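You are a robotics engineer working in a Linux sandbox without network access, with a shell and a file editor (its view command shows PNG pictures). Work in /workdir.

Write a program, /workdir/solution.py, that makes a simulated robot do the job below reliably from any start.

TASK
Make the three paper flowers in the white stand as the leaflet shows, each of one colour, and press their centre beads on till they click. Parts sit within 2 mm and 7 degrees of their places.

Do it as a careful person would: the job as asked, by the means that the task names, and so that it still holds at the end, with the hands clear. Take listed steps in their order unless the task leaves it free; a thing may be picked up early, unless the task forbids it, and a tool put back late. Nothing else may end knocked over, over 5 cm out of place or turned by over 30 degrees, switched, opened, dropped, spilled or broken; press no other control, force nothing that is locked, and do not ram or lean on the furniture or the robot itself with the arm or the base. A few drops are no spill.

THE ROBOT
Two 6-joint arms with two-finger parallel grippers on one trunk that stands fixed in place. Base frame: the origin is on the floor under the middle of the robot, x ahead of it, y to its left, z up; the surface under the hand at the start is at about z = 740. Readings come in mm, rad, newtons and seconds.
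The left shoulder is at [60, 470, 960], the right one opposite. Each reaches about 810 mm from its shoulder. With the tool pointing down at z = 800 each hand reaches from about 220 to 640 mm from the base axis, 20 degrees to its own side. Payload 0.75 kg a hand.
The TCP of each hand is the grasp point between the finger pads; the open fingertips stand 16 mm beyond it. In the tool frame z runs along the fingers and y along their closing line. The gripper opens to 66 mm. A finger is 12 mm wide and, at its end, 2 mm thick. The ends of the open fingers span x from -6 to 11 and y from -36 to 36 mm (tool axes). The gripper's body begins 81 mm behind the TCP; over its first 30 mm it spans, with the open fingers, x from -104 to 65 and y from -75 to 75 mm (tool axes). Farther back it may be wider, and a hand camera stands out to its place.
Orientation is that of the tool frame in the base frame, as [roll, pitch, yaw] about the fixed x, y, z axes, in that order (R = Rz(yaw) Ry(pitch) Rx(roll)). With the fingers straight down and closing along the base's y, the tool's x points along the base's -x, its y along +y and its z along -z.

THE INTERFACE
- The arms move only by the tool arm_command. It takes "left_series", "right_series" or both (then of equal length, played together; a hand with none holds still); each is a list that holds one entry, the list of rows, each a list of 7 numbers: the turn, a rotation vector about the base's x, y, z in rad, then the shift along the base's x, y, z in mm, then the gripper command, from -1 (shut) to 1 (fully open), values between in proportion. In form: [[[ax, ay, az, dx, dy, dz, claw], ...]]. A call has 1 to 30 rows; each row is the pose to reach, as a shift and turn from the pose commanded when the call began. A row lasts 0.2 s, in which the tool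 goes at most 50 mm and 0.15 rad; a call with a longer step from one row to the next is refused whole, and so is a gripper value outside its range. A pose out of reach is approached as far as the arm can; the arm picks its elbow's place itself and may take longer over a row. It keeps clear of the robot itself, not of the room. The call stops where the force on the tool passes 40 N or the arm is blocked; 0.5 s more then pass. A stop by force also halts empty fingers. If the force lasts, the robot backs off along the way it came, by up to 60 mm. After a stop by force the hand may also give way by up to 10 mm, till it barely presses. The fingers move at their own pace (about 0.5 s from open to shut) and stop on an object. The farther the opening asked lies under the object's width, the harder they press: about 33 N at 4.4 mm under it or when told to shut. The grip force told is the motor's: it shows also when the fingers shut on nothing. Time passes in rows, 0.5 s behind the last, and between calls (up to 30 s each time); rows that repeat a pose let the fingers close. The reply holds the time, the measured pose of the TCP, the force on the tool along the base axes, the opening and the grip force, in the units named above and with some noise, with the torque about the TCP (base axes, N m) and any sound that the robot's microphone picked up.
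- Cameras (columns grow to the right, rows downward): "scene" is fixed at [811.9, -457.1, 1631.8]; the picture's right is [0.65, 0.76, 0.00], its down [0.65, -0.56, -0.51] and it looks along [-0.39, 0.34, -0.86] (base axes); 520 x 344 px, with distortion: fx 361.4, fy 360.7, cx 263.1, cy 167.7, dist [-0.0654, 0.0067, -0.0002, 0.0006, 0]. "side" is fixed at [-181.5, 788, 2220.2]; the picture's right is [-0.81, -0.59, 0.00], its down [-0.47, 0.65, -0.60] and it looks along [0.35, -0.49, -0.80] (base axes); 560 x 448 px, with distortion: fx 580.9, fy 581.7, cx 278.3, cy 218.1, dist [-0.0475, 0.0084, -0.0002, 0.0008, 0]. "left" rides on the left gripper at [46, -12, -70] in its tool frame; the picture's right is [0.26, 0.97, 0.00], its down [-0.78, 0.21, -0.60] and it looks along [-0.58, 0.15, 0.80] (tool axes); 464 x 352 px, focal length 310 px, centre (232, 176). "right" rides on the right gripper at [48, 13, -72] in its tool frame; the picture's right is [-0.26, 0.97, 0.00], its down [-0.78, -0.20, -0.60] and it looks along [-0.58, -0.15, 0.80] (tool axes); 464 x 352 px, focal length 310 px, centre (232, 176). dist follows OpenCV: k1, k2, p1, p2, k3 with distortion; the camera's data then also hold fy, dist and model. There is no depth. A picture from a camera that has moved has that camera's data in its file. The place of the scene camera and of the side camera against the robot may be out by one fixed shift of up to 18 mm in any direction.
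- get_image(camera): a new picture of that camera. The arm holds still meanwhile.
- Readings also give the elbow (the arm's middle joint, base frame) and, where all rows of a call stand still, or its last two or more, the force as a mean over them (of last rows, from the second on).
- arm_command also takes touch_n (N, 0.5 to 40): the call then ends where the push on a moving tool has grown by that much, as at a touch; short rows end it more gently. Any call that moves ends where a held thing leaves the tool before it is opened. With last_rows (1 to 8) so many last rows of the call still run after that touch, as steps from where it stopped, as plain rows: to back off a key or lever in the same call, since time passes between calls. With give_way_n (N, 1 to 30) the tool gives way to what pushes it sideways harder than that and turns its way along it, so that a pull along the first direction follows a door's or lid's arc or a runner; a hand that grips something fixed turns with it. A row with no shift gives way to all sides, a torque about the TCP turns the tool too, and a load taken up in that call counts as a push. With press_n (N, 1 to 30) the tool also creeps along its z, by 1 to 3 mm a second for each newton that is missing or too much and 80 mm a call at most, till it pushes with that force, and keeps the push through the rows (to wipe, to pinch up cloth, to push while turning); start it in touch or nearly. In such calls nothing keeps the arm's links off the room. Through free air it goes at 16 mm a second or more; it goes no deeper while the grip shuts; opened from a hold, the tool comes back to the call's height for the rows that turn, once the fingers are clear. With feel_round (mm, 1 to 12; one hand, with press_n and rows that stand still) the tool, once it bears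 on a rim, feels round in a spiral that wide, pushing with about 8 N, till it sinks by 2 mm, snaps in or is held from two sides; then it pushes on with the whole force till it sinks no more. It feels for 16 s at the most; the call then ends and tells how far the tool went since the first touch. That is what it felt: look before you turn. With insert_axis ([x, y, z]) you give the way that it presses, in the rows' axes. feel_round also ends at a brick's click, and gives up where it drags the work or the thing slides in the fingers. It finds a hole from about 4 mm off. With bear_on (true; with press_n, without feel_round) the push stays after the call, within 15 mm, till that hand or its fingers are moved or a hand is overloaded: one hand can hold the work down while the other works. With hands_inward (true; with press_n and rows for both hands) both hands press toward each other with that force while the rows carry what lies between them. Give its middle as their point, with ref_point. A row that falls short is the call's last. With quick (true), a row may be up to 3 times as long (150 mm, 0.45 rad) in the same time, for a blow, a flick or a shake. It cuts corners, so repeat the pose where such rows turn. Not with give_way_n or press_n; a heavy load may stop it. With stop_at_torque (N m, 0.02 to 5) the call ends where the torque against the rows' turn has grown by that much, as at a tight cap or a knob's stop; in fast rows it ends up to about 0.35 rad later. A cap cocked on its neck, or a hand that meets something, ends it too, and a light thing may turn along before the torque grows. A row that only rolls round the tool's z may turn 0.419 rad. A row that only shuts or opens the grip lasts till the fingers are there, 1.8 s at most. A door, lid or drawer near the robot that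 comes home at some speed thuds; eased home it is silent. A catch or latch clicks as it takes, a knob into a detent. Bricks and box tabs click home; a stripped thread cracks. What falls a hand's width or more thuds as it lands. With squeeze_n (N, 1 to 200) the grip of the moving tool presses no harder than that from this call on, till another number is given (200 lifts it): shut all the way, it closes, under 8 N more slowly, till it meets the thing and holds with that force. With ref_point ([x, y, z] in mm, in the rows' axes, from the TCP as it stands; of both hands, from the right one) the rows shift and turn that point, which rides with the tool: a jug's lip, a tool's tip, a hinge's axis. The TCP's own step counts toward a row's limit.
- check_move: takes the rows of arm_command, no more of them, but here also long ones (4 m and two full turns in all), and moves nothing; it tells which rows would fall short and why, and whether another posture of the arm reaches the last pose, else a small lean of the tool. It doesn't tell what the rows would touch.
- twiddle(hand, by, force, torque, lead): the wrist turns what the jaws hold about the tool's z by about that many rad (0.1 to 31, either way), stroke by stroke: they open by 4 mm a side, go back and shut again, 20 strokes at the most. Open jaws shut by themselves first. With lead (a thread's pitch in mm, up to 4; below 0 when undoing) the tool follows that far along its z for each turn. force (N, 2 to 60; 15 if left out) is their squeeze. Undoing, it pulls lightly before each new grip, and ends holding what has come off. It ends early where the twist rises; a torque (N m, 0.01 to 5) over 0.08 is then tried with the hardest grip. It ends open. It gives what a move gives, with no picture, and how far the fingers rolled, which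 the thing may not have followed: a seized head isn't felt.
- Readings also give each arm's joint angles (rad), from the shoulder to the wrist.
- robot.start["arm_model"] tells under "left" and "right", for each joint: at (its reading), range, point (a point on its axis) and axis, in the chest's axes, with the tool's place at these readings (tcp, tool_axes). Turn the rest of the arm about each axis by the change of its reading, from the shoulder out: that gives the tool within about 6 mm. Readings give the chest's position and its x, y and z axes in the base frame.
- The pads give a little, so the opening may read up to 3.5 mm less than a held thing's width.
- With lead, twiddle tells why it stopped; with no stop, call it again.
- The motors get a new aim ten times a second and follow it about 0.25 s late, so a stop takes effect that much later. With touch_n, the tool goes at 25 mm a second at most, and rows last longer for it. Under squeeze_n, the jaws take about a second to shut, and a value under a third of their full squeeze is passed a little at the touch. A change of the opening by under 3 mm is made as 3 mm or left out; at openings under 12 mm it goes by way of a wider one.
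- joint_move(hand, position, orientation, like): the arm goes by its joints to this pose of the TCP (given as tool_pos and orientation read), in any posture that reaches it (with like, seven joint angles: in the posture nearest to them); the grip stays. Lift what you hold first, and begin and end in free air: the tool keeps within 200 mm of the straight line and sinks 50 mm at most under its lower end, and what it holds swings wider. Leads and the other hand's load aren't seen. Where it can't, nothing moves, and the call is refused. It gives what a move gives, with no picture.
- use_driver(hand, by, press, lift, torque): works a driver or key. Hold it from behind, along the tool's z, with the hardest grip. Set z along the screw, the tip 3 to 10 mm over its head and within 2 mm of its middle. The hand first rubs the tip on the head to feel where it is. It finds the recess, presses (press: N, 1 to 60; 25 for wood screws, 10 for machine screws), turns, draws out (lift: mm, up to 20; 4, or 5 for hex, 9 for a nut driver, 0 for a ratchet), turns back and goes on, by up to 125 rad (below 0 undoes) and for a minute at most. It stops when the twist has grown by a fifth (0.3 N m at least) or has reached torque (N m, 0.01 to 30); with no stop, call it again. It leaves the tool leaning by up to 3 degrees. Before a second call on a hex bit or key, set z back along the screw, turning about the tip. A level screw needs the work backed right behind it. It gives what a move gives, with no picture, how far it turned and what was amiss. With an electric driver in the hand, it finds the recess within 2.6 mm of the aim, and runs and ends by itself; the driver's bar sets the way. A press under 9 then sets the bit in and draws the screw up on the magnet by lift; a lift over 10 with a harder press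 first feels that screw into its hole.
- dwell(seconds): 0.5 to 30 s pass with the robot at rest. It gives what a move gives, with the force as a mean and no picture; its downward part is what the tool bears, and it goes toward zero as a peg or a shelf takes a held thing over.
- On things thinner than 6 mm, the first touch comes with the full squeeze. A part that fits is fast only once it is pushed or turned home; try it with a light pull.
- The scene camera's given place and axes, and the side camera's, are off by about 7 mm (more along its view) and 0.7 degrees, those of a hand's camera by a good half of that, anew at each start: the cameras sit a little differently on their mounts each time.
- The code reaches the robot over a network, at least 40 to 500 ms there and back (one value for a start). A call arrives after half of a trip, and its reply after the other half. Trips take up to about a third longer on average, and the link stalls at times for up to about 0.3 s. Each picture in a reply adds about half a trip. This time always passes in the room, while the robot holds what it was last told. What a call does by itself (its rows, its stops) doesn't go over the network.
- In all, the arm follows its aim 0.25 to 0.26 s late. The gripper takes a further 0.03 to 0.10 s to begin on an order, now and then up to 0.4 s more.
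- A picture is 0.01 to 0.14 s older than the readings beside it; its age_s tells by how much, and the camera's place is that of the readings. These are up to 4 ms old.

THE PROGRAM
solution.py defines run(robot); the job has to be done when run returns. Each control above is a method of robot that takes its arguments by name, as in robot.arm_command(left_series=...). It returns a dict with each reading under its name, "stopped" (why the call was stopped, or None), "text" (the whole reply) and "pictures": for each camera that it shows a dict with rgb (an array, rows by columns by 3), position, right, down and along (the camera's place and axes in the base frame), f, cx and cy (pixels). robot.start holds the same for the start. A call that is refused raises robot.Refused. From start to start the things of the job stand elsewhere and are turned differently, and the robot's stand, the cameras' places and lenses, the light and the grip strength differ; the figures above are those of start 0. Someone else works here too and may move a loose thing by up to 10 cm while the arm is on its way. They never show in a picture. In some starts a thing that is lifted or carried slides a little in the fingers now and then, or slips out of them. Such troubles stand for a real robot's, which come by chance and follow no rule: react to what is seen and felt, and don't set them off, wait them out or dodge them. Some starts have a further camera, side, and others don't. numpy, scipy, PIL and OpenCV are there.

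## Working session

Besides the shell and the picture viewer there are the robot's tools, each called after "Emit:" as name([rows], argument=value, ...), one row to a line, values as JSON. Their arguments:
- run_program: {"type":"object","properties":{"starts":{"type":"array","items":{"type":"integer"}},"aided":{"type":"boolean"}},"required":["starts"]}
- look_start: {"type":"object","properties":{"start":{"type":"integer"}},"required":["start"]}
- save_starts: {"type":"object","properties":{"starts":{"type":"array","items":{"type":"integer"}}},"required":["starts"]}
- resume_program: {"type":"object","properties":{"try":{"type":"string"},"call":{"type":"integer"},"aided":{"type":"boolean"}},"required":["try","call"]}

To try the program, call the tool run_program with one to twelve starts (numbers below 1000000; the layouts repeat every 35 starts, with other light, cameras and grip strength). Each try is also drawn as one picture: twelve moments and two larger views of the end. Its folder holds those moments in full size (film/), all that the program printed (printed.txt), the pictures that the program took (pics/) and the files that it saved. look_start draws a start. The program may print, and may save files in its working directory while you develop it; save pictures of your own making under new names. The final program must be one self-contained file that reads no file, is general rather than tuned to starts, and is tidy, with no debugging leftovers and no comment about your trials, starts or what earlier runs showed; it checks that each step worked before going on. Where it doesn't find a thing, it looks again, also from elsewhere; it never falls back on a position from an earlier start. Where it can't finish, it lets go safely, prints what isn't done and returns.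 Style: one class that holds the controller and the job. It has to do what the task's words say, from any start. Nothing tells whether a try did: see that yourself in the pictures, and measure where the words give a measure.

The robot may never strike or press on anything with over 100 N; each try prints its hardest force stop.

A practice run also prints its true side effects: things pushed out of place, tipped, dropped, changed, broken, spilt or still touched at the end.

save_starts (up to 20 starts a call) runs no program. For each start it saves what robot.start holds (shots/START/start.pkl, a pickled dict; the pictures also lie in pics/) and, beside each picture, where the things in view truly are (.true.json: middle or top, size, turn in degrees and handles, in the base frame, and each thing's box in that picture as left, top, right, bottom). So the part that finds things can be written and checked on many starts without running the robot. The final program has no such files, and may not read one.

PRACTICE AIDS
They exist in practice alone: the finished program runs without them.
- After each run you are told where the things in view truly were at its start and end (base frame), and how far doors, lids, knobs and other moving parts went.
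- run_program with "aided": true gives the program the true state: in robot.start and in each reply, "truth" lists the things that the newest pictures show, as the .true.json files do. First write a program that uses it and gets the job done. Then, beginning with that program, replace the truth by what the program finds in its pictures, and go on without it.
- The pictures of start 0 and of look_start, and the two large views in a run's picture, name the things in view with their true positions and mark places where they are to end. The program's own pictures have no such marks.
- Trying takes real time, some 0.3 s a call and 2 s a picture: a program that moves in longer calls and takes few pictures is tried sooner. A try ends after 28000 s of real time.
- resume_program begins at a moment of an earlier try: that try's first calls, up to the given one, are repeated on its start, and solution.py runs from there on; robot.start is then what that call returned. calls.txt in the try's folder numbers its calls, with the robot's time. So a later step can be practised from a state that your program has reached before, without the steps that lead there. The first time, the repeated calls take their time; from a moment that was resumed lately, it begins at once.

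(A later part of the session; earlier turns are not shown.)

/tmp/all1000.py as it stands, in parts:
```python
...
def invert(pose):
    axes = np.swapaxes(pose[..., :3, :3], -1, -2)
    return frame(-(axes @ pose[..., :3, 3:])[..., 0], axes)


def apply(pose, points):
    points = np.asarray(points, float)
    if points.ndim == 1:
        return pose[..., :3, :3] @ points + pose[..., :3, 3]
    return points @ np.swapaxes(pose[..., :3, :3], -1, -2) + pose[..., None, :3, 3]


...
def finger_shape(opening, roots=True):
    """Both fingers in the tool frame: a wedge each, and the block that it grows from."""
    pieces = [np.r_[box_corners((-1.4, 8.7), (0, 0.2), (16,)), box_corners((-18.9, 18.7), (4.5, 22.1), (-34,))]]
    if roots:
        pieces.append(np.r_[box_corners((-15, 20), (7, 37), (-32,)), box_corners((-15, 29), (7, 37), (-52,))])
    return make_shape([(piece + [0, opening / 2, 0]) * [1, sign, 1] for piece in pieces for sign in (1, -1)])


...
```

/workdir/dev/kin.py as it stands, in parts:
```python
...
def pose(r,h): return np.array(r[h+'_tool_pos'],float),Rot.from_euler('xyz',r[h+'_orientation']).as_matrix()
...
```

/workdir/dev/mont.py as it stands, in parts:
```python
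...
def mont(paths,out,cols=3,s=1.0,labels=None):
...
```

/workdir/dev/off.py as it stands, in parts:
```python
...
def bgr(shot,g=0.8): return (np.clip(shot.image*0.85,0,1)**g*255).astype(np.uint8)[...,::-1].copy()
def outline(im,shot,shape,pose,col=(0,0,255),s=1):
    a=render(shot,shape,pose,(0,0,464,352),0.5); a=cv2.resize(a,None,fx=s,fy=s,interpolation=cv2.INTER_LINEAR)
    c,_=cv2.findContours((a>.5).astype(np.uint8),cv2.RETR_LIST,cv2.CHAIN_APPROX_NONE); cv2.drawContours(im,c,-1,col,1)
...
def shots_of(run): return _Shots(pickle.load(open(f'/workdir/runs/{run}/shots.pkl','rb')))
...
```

```bash
cd /workdir && cat dev/rec.py dev/off.py dev/show.py dev/z5.py dev/mk.sh dev/full.py; cat dev/fake.py; nproc; ls runs | tail -30
```

```text
import pickle as _pickle, time as _time, sys as _sys, traceback as _tb
np.set_printoptions(suppress=True,linewidth=200)
class _Rec:
    def __init__(s,r,first=0): s._r=r; s.start=r.start; s.Refused=r.Refused; s.log=[]; s.notes=[]; s.shots=[]; s.marks={}; s.t0=_time.time(); s.first=first
    def n(s): return s.first+len(s.log)
    def __getattr__(s,n):
        f=getattr(s._r,n)
        def g(**k):
            try: r=f(**k)
            except s.Refused as e: s.log.append((n,k,str(e))); print('REFUSED',n,e); raise
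            s.log.append((n,k,{a:b for a,b in r.items() if a!='pictures'}))
            if n!='get_image':
                for l in r['text'].split('\n'):
                    if l.strip() and not l.startswith(('left_','right_','chest','clock','taken','truth')) and 'allow a turn' not in l: print('  [%d]'%s.n(),l[:160])
            return r
        return g
def _light(s): return Record(**{**vars(s),'image':s.image.astype(np.float16),'masks':{}})
def _snapshot(F):
    d=dict(F.__dict__); d['robot']=None; d['overview']=[1]; d['reply']=None; d['plain']=None
    keep={h:a.shot for h,a in F.arms.items()}
    for a in F.arms.values(): a.shot=a.shot and _light(a.shot)
    b=_pickle.dumps(d)
    for h,a in F.arms.items(): a.shot=keep[h]
    return b
def _restore(folder,call):
    F=Florist.__new__(Florist); base=_pickle.load(open(folder+'/base.pkl','rb')); F.__dict__=_pickle.loads(_pickle.load(open(folder+'/marks.pkl','rb'))[call]); F.overview,F.plain=base
    for s in F.overview+[a.shot for a in F.arms.values()]: s.image=s.image.astype(np.float32)
    return F
def _resume(robot,folder,call):
    F=_restore('/workdir/runs/'+folder,call); F.robot=_Rec(robot,call); F.take_readings(robot.start); return F
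def _save(F):
    r=F.robot
    _pickle.dump(([_light(s) for s in F.overview],F.plain),open('base.pkl','wb')); r.marks['end']=_snapshot(F); _pickle.dump(r.marks,open('marks.pkl','wb'))
    _pickle.dump(r.shots,open('shots.pkl','wb')); _pickle.dump((None,r.log,r.notes),open('log.pkl','wb'))
    print('calls',r.n(),'pics',len(r.shots),'clock',F.reply['clock'],'real s',round(_time.time()-r.t0),'cpu',round(_time.process_time()))
def _p(T):
    return '%s tilt %.1f az %.0f yaw %.1f'%(T[:3,3].round(1).tolist(),np.degrees(np.arccos(np.clip(abs(T[2,2]),0,1))),np.degrees(heading(T[:,2])),np.degrees(heading(T[:,0])))
_look=Florist.look
def _look2(self,side):
    s=_look(self,side); r=self.robot; s.call=r.n(); h=self.arms[side].held
    im=cv2.imencode('.png',np.clip(s.image*self.arms[side].white+.5,0,255).astype(np.uint8))[1]
    r.shots.append(Record(**{**vars(s),'image':im,'white':self.arms[side].white,'clear':np.packbits(s.clear),'masks':{},'held':h and (h.part.kind,h.part.colour,h.pose.copy()),'by':_sys._getframe(1).f_code.co_name}))
    print('   pic %d call %d %s %s'%(len(r.shots)-1,s.call,side,r.shots[-1].by)) if r.shots[-1].by!='look_round' else None
    return s
Florist.look=_look2
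_advance=Florist.advance
def _advance2(self,kind,flower):
    r=self.robot; r.marks[r.n()]=_snapshot(self); print('== call %d t %.0f %s %s'%(r.n(),self.reply['clock'],kind,flower and flower.colour))
    return _advance(self,kind,flower)
Florist.advance=_advance2
_glide=Florist.glide
def _glide2(self,side,goal,point=FINGERTIPS,pace=8.0,rest=1):
    a=self.arms[side]; j0=a.joints; aim0=a.aim; m0=apply(self.tool_pose(side),point)-apply(goal,point); _glide(self,side,goal,point,pace,rest)
    self.robot.notes.append(dict(call=self.robot.n(),side=side,m0=m0,m1=apply(self.tool_pose(side),point)-apply(goal,point),rest=rest,j0=j0,j1=a.joints,aim0=aim0,aim=a.aim,goal=goal,point=point))
Florist.glide=_glide2
def _work(F):
    """runs the job with the printout in a file, and shows only its essentials"""
    out=_sys.stdout; _sys.stdout=open('trace.txt','w',buffering=1)
    try: F.work()
    except Exception: _tb.print_exc(file=_sys.stdout)
    finally:
        _save(F); _sys.stdout.close(); _sys.stdout=out
        L=open('trace.txt').read().split('\n'); T=[l[:110] for l in L if l.startswith(('Trouble','A ','The three','calls','Traceback'))]+[l for l in L if l.startswith('Not done')][:1]
        print('\n'.join(T[-8:]))
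import sys,glob,pickle,time,json,os
os.environ['OMP_NUM_THREADS']='1'; os.environ['OPENBLAS_NUM_THREADS']='1'
_f='/tmp/all%d.py'%os.getuid(); _s=''.join(open(f).read() for f in sorted(glob.glob('/workdir/src/[a-y]*.py'))+['/workdir/dev/rec.py']); open(_f,'w').write(_s); exec(compile(_s,_f,'exec'))
sys.path.insert(0,'/workdir/dev'); from mont import mont; from plot import plot; from lay import layout
np.set_printoptions(precision=2,suppress=True,linewidth=220); cv2.setNumThreads(1)
def bgr(shot,g=0.8): return (np.clip(shot.image*0.85,0,1)**g*255).astype(np.uint8)[...,::-1].copy()
def outline(im,shot,shape,pose,col=(0,0,255),s=1):
    a=render(shot,shape,pose,(0,0,464,352),0.5); a=cv2.resize(a,None,fx=s,fy=s,interpolation=cv2.INTER_LINEAR)
    c,_=cv2.findContours((a>.5).astype(np.uint8),cv2.RETR_LIST,cv2.CHAIN_APPROX_NONE); cv2.drawContours(im,c,-1,col,1)
def loadF(st,path=None):
    F=Florist.__new__(Florist); F.__dict__=pickle.load(open(path or f'/tmp/F{st}.pkl','rb')); return F
def stateF(run,call='end'): return _restore('/workdir/runs/'+run,call)
class _Shots:
    def __init__(s,S): s.S=S
    def __len__(s): return len(s.S)
    def __getitem__(s,i):
        x=Record(**vars(s.S[i])); x.masks={}
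        if x.image.ndim<3: x.image=(cv2.imdecode(x.image,1)/x.white).astype(np.float32); x.clear=np.unpackbits(x.clear).reshape(352,464)>0
        else: x.image=x.image.astype(np.float32)
        return x
def shots_of(run): return _Shots(pickle.load(open(f'/workdir/runs/{run}/shots.pkl','rb')))
def log_of(run): return pickle.load(open(f'/workdir/runs/{run}/log.pkl','rb'))
def rectify(s,T,xr,yr,k=8,gamma=0.8):
    xs=np.arange(*xr,1/k); ys=np.arange(*yr,1/k); P=np.dstack([*np.meshgrid(xs,ys),np.zeros((len(ys),len(xs)))])
    px=project(s,apply(T,P)).astype(np.float32); return cv2.remap(bgr(s,gamma),px[...,0],px[...,1],cv2.INTER_CUBIC)
def newF(st):
    """the state after the survey of one of the recorded starts, in the present form"""
    G=loadF(st,f'/workdir/states/G{st}.pkl'); F=Florist(Record(start=pickle.load(open(f'/workdir/shots/{st}/start.pkl','rb'))))
    F.overview=G.overview
    for h,a in F.arms.items():
        for k in ('mount','white','aim','grip','synced','parked','errors','model','joints','opening'): setattr(a,k,getattr(G.arms[h],k))
        a.shot=[s for s in F.overview if s.side==h][-1]
    F.reply=G.reply; F.rounds=1; F.find_furniture(); F.stand.pose=G.stand.pose; F.stand.sure=True
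    if F.stand.pose[1,0]<0: F.stand.pose=F.stand.pose@frame(axes=rotation(2,np.pi))
    F.spot_parts(F.parts,F.overview); F.robot=None
    return F
exec(open('/workdir/dev/off.py').read())
S=shots_of(sys.argv[1]); idx=[int(a) for a in sys.argv[2].replace(',',' ').split()] if len(sys.argv)>2 else range(len(S)); cols=int(sys.argv[3]) if len(sys.argv)>3 else 4; sc=float(sys.argv[4]) if len(sys.argv)>4 else 1
idx=[i for i in idx if i<len(S)]; out=[]
for i in idx:
    s=S[i]; im=bgr(s)
    if len(sys.argv)>5 and s.held: outline(im,s,SHAPES[s.held[0]],s.tool@s.held[2])
    out.append(im)
mont(out,'view/a.png',cols,sc,['%d:%d'%(i,S[i].call) for i in idx])
exec(open('/workdir/dev/off.py').read())
import io,contextlib
out=[];lab=[];K=3
for st in sys.argv[1].split():
  S=shots_of(st if '_' in st else '025_start'+st); prev=None; n=0
  for i in range(len(S)):
    if not S.S[i].held or S.S[i].held[0]!='stem': prev=None; n=0; continue
    n+=1
    if n>int(sys.argv[2]): continue
    s=S[i]; g=s.tool@(s.held[2] if prev is None else prev); t=time.time(); f=io.StringIO()
    with contextlib.redirect_stdout(f): P=find_held_stem(s,g); t=time.time()-t; h=Record(**vars(s)); h.clear=without(s,apply(P if P is not None else g,rings((9,0),(5,14)))).clear; Q=find_held_stem(h,g)
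    im=cv2.resize(bgr(s,0.55),None,fx=K,fy=K,interpolation=cv2.INTER_CUBIC); T=invert(s.tool)
    print(st[-2:],i,s.by,f.getvalue().split('\n')[0][11:],end=' ')
    if P is not None:
        prev=T@P; print('| foot',apply(prev,[0,0,0]).round(1),'top',apply(prev,[0,0,100]).round(1),'prior',(T@g-prev)[:3,3].round(1),'blind',None if Q is None else (T@Q-prev)[:3,3].round(1),round(t,1),end='')
        for p in project(s,apply(P,np.r_[ring(3.45,0.4,count=16),ring(7,100,count=32),ring(2.5,125.3,count=16)])): cv2.circle(im,tuple(np.int32((p+.5)*K)),2,(0,0,255),-1)
    print()
    out.append(im[:250*K,160*K:300*K]); lab.append('%s:%d'%(st[-2:],i))
n=int(sys.argv[3]) if len(sys.argv)>3 else 0
mont(out[n:n+21],"view/a.png",7,0.62,lab[n:n+21])
#!/bin/bash
cd /workdir; cat src/[a-y]*.py dev/rec.py "$@" > solution.py; python3 -m py_compile solution.py
def run(robot):
    _work(Florist(_Rec(robot)))
"""A kinematic stand-in for the robot with drawn pictures, to catch bugs in the flow. usage: fake.py start seed mishap_rate"""
exec(open('/workdir/dev/off.py').read())
import copy
RGB={'purple':(.55,.42,.78),'pink':(.95,.55,.7),'yellow':(.95,.82,.3),'green':(.3,.45,.25),'brown':(.36,.24,.17)}
PIN=make_shape([rings((2.5,100),(2.5,124.5),(1.4,126))]); HOLE=make_shape([ring(4.1,-1),ring(4.1,-1.1)][:1]+[rings((4.1,-1),(4.1,-1.1))]); SINK=make_shape([rings((4.9,0),(4.9,-.1))])
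class Fake:
    class Refused(Exception): pass
    def __init__(s,F,seed,rate):
        s.F=F; s.rng=np.random.default_rng(seed); s.rate=rate; s.aim={h:a.aim for h,a in F.arms.items()}; s.q={h:a.joints for h,a in F.arms.items()}; s.w={h:66. for h in SIDES}; s.t=0
        s.parts=[Record(kind=p.kind,colour=p.colour,pose=shifted(p.pose,s.rng.normal(size=3)*[.7,.7,0]),placed=False) for p in F.parts]; s.stand=shifted(F.stand.pose,[1.5,-1,0]); s.held={h:None for h in SIDES}; s.start=s.rep(); s.worst=[]
    def tool(s,h): return s.F.tool_pose(h,s.q[h])
    def rep(s,stopped=None,text=''):
        r={'stopped':stopped,'text':text+(stopped or ''),'clock':s.t}
        for h in SIDES:
            T=forward(h,s.q[h]); r[h+'_tool_pos']=list(T[:3,3]); r[h+'_joint angles']=joint_readings(h,s.q[h]); r[h+'_grip_width']=s.w[h]; r[h+'_ft_force']=[0,0,0]
        return r
    def near_axis(s,p):
        for c,x,d in FLOWERS:
            foot=s.stand@frame([x,0,-d])
            if length((p.pose-foot)[:2,3])<3 and p.pose[2,2]>.95: return foot
    def drop(s,h,slip=False):
        p=s.held[h][0]; s.held[h]=None; foot=s.near_axis(p); sh=SHAPES[p.kind]
        if not slip and p.kind=='card' and length((p.pose-s.stand)[:3,3])<9: print('   FAKE card',_p(invert(s.stand)@p.pose)); p.pose=shifted(s.stand,-3*UP); p.placed=True
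        elif not slip and foot is not None and p.pose[2,3]<foot[2,3]+(126 if p.kind!='stem' else 35):
            print('   FAKE on',p.kind,_p(invert(foot)@p.pose)); p.pose=frame(apply(foot,STACK[p.kind][0]*UP),rotation(2,heading(p.pose[:,0]))); p.placed=p.kind!='stem'
        else:
            c=apply(p.pose,sh.centre)+(s.rng.normal(size=3)*25 if slip else 0)
            while slip and (s.F.floor_under(c,sh.size/2)==STAND_Z or on_grid(s.F.plain,c[None])[0]<sh.radius): c=c+s.rng.normal(size=3)*15*[1,1,0]; c[:2]=np.clip(c[:2],[300,-400],[650,400])
            side=p.kind=='stem' or p.kind=='bead' and (p.pose[2,2]<.8 or slip)
            p.pose=resting(sh,c,side_axes(p.kind,s.rng.uniform(0,6.3) if slip else heading(p.pose[:,2])) if side else rotation(2,heading(p.pose[:,0])),s.F.floor_under(c)); print('   FAKE fell',p.kind,_p(p.pose),'side' if side else '')
    def step(s,h,T,jm=False):
        c=inverse(h,T)
        if not(c[2]>0.1 and abs(c[5])<3.1 and c[1]<-.12 and c[4]<2.199): print('   FAKE limit',h,c)
        assert np.abs(c-inverse(h,s.aim[h])).max()<.8 or jm,(c,s.q[h])
        sag,fr=joint_loads(h,s.q[h]); q=after_friction(s.q[h],c,sag+np.outer([-1,1],fr),.2)[0]+s.rng.normal(size=6)*2e-4; s.aim[h]=T; text=''
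        if s.held[h]:
            p,g=s.held[h]; pose=s.F.tool_pose(h,q)@g; foot=s.near_axis(p)
            if p.kind=='bead' and foot is not None and pose[2,3]<foot[2,3]+116.8 and p.pose[2,3]>foot[2,3]+110: return 'a click' if pose[2,3]<foot[2,3]+100 else ''
            p.pose=pose
        s.q[h]=q; return text
    def joint_move(s,hand,position,orientation,like): s.step(hand,frame(position,Rotation.from_euler('xyz',orientation).as_matrix()),True); s.t+=2; return s.rep()
    def arm_command(s,**k):
        text=''
        for h in SIDES:
            if h+'_series' not in k: continue
            a=s.aim[h]; rows=k[h+'_series'][0]; assert 1<=len(rows)<=30
            for r in rows:
                T=frame(a[:3,3]+r[3:6],turn(r[:3])@a[:3,:3]); assert length((T-s.aim[h])[:3,3])<50 and length(turn_between(T,s.aim[h]))<.15,(length((T-s.aim[h])[:3,3]),length(turn_between(T,s.aim[h])))
                far=length((T-s.aim[h])[:3,3])>30; text+=s.step(h,T); w=(r[6]+1)*33; s.t+=.2; tool=s.tool(h)
                if s.held[h] and w>0: s.drop(h)
                if w==0 and not s.held[h] and s.w[h]>0:
                    for p in s.parts:
                        if not p.placed and length(as_balls(p.kind,p.pose)[:,:3]-apply(tool,[3.6,0,11])).min()<(12 if p.kind in ROUND else 14): s.held[h]=(p,invert(tool)@p.pose)
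                s.w[h]=GRASPS[s.held[h][0].kind].width-1 if s.held[h] else w
                B=np.concatenate([as_balls(p.kind,p.pose) for p in s.parts if not(s.held[h] and s.held[h][0] is p)]+[s.F.fixtures,as_balls('stand',s.stand)]); B=B[length(B[:,:3]-tool[:3,3])<250]
                if len(B):
                    gap=(hand_gap(apply(invert(tool),B[:,:3]),max(s.w[h],w))-B[:,3]); 
                    if gap.min()<-2.5: print('   FAKE touch %.1f at'%gap.min(),B[np.argmin(gap)],_p(tool))
                if far and s.rng.random()<s.rate:
                    if s.held[h]: s.drop(h,True); s.w[h]=0; s.aim[h]=forward(h,s.q[h]); return s.rep('the held thing left the tool')
                    p=s.parts[s.rng.integers(19)]; d=s.rng.normal(size=3)*45*[1,1,0]
                    if not p.placed and p.kind not in('card','stem') and on_grid(s.F.plain,(p.pose[:3,3]+d)[None])[0]>SHAPES[p.kind].radius and s.F.floor_under(p.pose[:3,3]+d)==s.F.floor_under(p.pose[:3,3]): p.pose=shifted(p.pose,d); print('   FAKE moved',p.kind,p.colour,d)
        s.t+=.8; return s.rep(None,text)
    def get_image(s,camera):
        h=camera; tool=s.tool(h); shot=Record(pose=tool@s.F.arms[h].model.mount,focal=310.,centre=np.array([231.5,175.5]),image=np.zeros((352,464,3))); im=np.full((352,464,3),.62,np.float32)
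        def draw(shape,pose,rgb):
            if apply(invert(shot.pose),apply(pose,shape.hull if hasattr(shape,'hull') else shape.points))[:,2].max()<20: return
            box=window(shot,apply(pose,shape.points),3)
            if min(box[2]-box[0],box[3]-box[1])<3: return
            a=render(shot,shape,pose,box,.6)[...,None]; c=crop(im,box); c[:]=c*(1-a)+a*rgb
        draw(SHAPES['stand'],s.stand,(.95,.95,.95))
        for x in (-70,0,70): draw(SINK,s.stand@frame([x,0,-3]),(.8,.8,.8)); draw(HOLE,s.stand@frame([x,0,-3]),(.15,.15,.15))
        for b in s.F.blocks: draw(make_shape([b]),frame(),(.8,.63,.45))
        L=[(apply(p.pose,SHAPES[p.kind].centre)[2],SHAPES[p.kind],p.pose,RGB[p.colour]) for p in s.parts]+[(apply(p.pose,[0,0,122])[2],PIN,p.pose,(.9,.78,.58)) for p in s.parts if p.kind=='stem']
        for _,sh,pose,c in sorted(L,key=lambda l:l[0]): draw(sh,pose,c)
        draw(finger_shape(s.w[h]),tool,(.1,.1,.1)); s.t+=.3
        if s.held[h] and s.held[h][0].kind=='stem': draw(make_shape([rings((6,98),(7,100))]),s.held[h][0].pose,RGB['green']); draw(PIN,s.held[h][0].pose,(.9,.78,.58))
        return {'pictures':{h:dict(rgb=np.clip(im*s.F.arms[h].white+s.rng.normal(size=im.shape)*1.5,0,255).astype(np.uint8),f=310.,cx=232,cy=176)},'text':''}
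st=int(sys.argv[1]); F=loadF(st,f'/workdir/states/H{st}.pkl'); K=Fake(F,int(sys.argv[2]),float(sys.argv[3])); F.robot=_Rec(K); F.take_readings(K.start)
d=f'/workdir/runs/fake{st}'; os.makedirs(d,exist_ok=True); os.chdir(d); _work(F); print('placed',sum(p.placed for p in K.parts))
2
015_start26
015_start3
015_start33
015_start5
015_start8
016_start0
017_start0
018_start0
019_start0
020_start0
021_start0
022_start0
023_start0
024_start0
024_start1
024_start26
024_start8
025_start0
025_start1
025_start14
025_start26
025_start3
025_start33
025_start5
025_start8
fake0
fake13
fake18
fake26
fake8
```

```bash
cd /workdir && time python3 dev/z5.py "3 5 26" 3 0 2>&1 | tail -40
```

```text
3 28 pick 3.0 0.0 27.6 0.0 15.4 2.8 
3 29 peek 2.7 0.0 24.9 0.0 9.5 4.7 
3 30 peek 2.8 0.0 21.4 0.0 10.9 3.1 
5 28 pick 0.0 0.0 26.3 0.0 15.8 3.1 
5 29 peek 0.0 0.0 26.4 0.0 11.6 3.2 
5 30 went_in 0.4 0.0 16.4 0.0 10.3 5.2 
5 33 pick 0.0 0.0 28.0 0.0 16.0 3.9 
5 34 peek 0.0 0.0 26.0 0.0 11.0 3.7 
5 35 went_in 0.0 0.0 26.7 0.0 10.9 5.2 
5 38 pick 1.8 0.0 28.4 0.0 13.8 4.1 
5 39 peek 1.9 0.0 27.0 0.0 11.1 1.6 
5 40 peek 5.4 0.0 25.5 0.0 6.6 1.4 | foot [-58.   -8.3  51.3] top [21.3  1.8 -8.8] prior [-1.1  1.  -2. ] blind [0. 0. 0.] 0.3
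26 28 pick 0.0 0.0 27.8 0.1 17.9 1.8 
26 29 peek 0.0 0.0 26.0 0.1 15.2 2.8 
26 30 went_in 0.3 0.0 22.2 0.0 14.5 0.0 
26 48 pick 0.0 0.0 26.2 0.6 18.3 3.6 
26 49 peek 0.0 0.0 25.8 0.0 16.7 3.9 
26 50 went_in 0.0 0.0 24.4 0.0 18.2 2.0 
real	0m12.284s
user	0m11.839s
sys	0m0.224s
```

View /workdir/view/a.png

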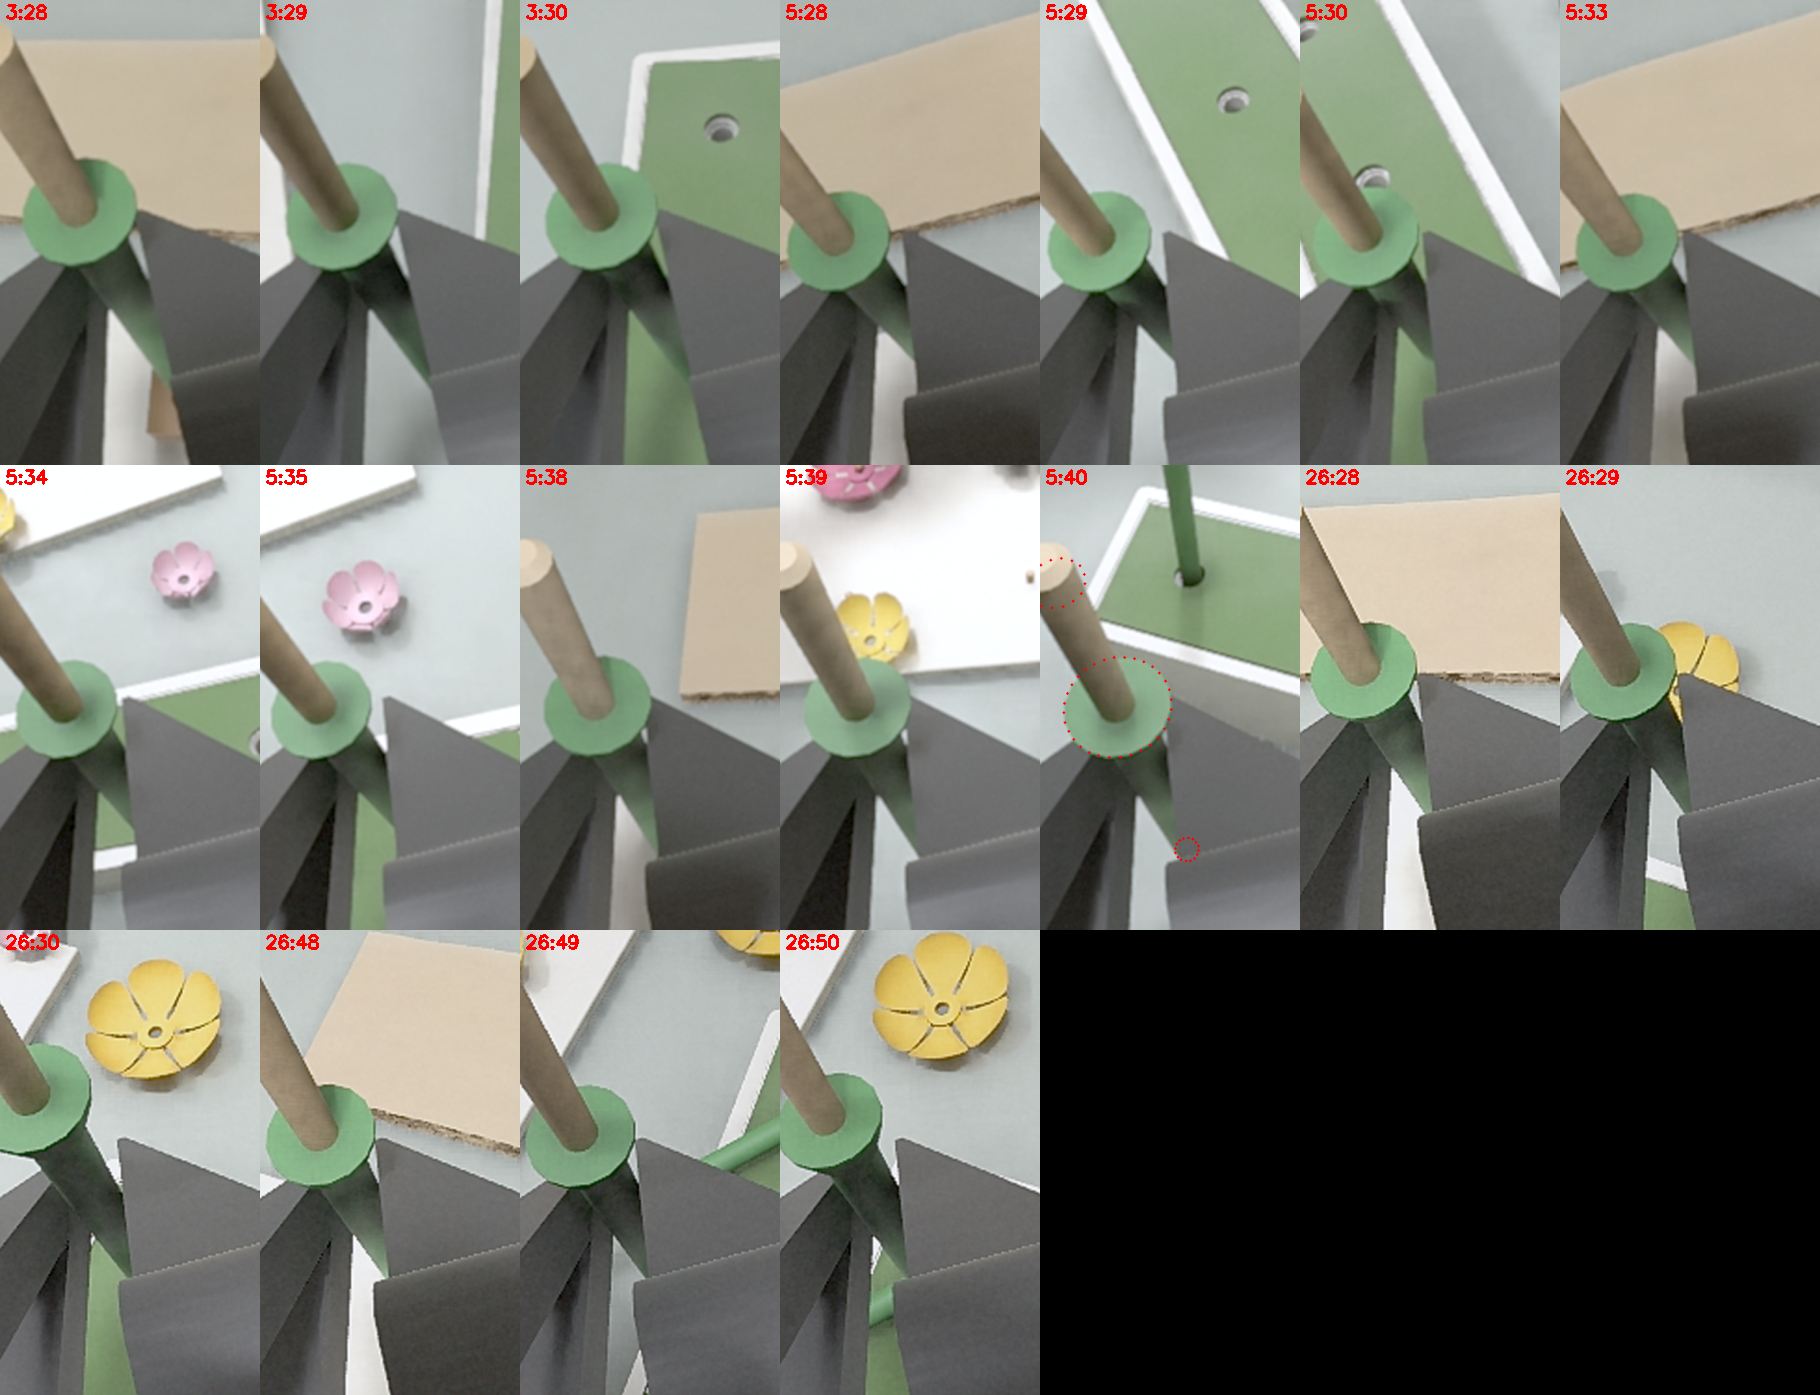

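```bash
cd /workdir && cat > dev/z6.py <<'E'
exec(open('/workdir/dev/off.py').read())
out=[];lab=[];K=5
for a in sys.argv[1].split():
    st,i=a.split(':'); s=shots_of('025_start'+st)[int(i)]
    im=cv2.resize(bgr(s,0.5),None,fx=K,fy=K,interpolation=cv2.INTER_CUBIC)
    outline(im,s,finger_shape(s.opening),s.tool,(0,0,255),K)
    c,_=cv2.findContours(cv2.resize(s.clear.astype(np.uint8),None,fx=K,fy=K,interpolation=cv2.INTER_NEAREST),cv2.RETR_LIST,cv2.CHAIN_APPROX_NONE); cv2.drawContours(im,c,-1,(255,255,0),1)
    print(a,s.side,s.opening,apply(invert(s.tool),s.pose[:3,3]))
    out.append(im[90*K:250*K,170*K:270*K]); lab.append(a)
mont(out,"view/a.png",4,0.85,lab)
E
python3 dev/z6.py "3:28 3:30 5:28 5:38 26:28 26:30 0:28 8:28"
```

```text
3:28 right 7.0 [ 48.64  14.49 -71.23]
3:30 right 7.0 [ 48.64  14.49 -71.23]
5:28 right 7.0 [ 53.27  18.48 -74.87]
5:38 right 7.3 [ 53.27  18.48 -74.87]
26:28 right 7.3 [ 49.01  17.86 -76.32]
26:30 right 7.6 [ 49.01  17.86 -76.32]
0:28 right 7.0 [ 47.31   9.09 -73.58]
8:28 right 65.7 [ 52.97  12.37 -79.37]
```

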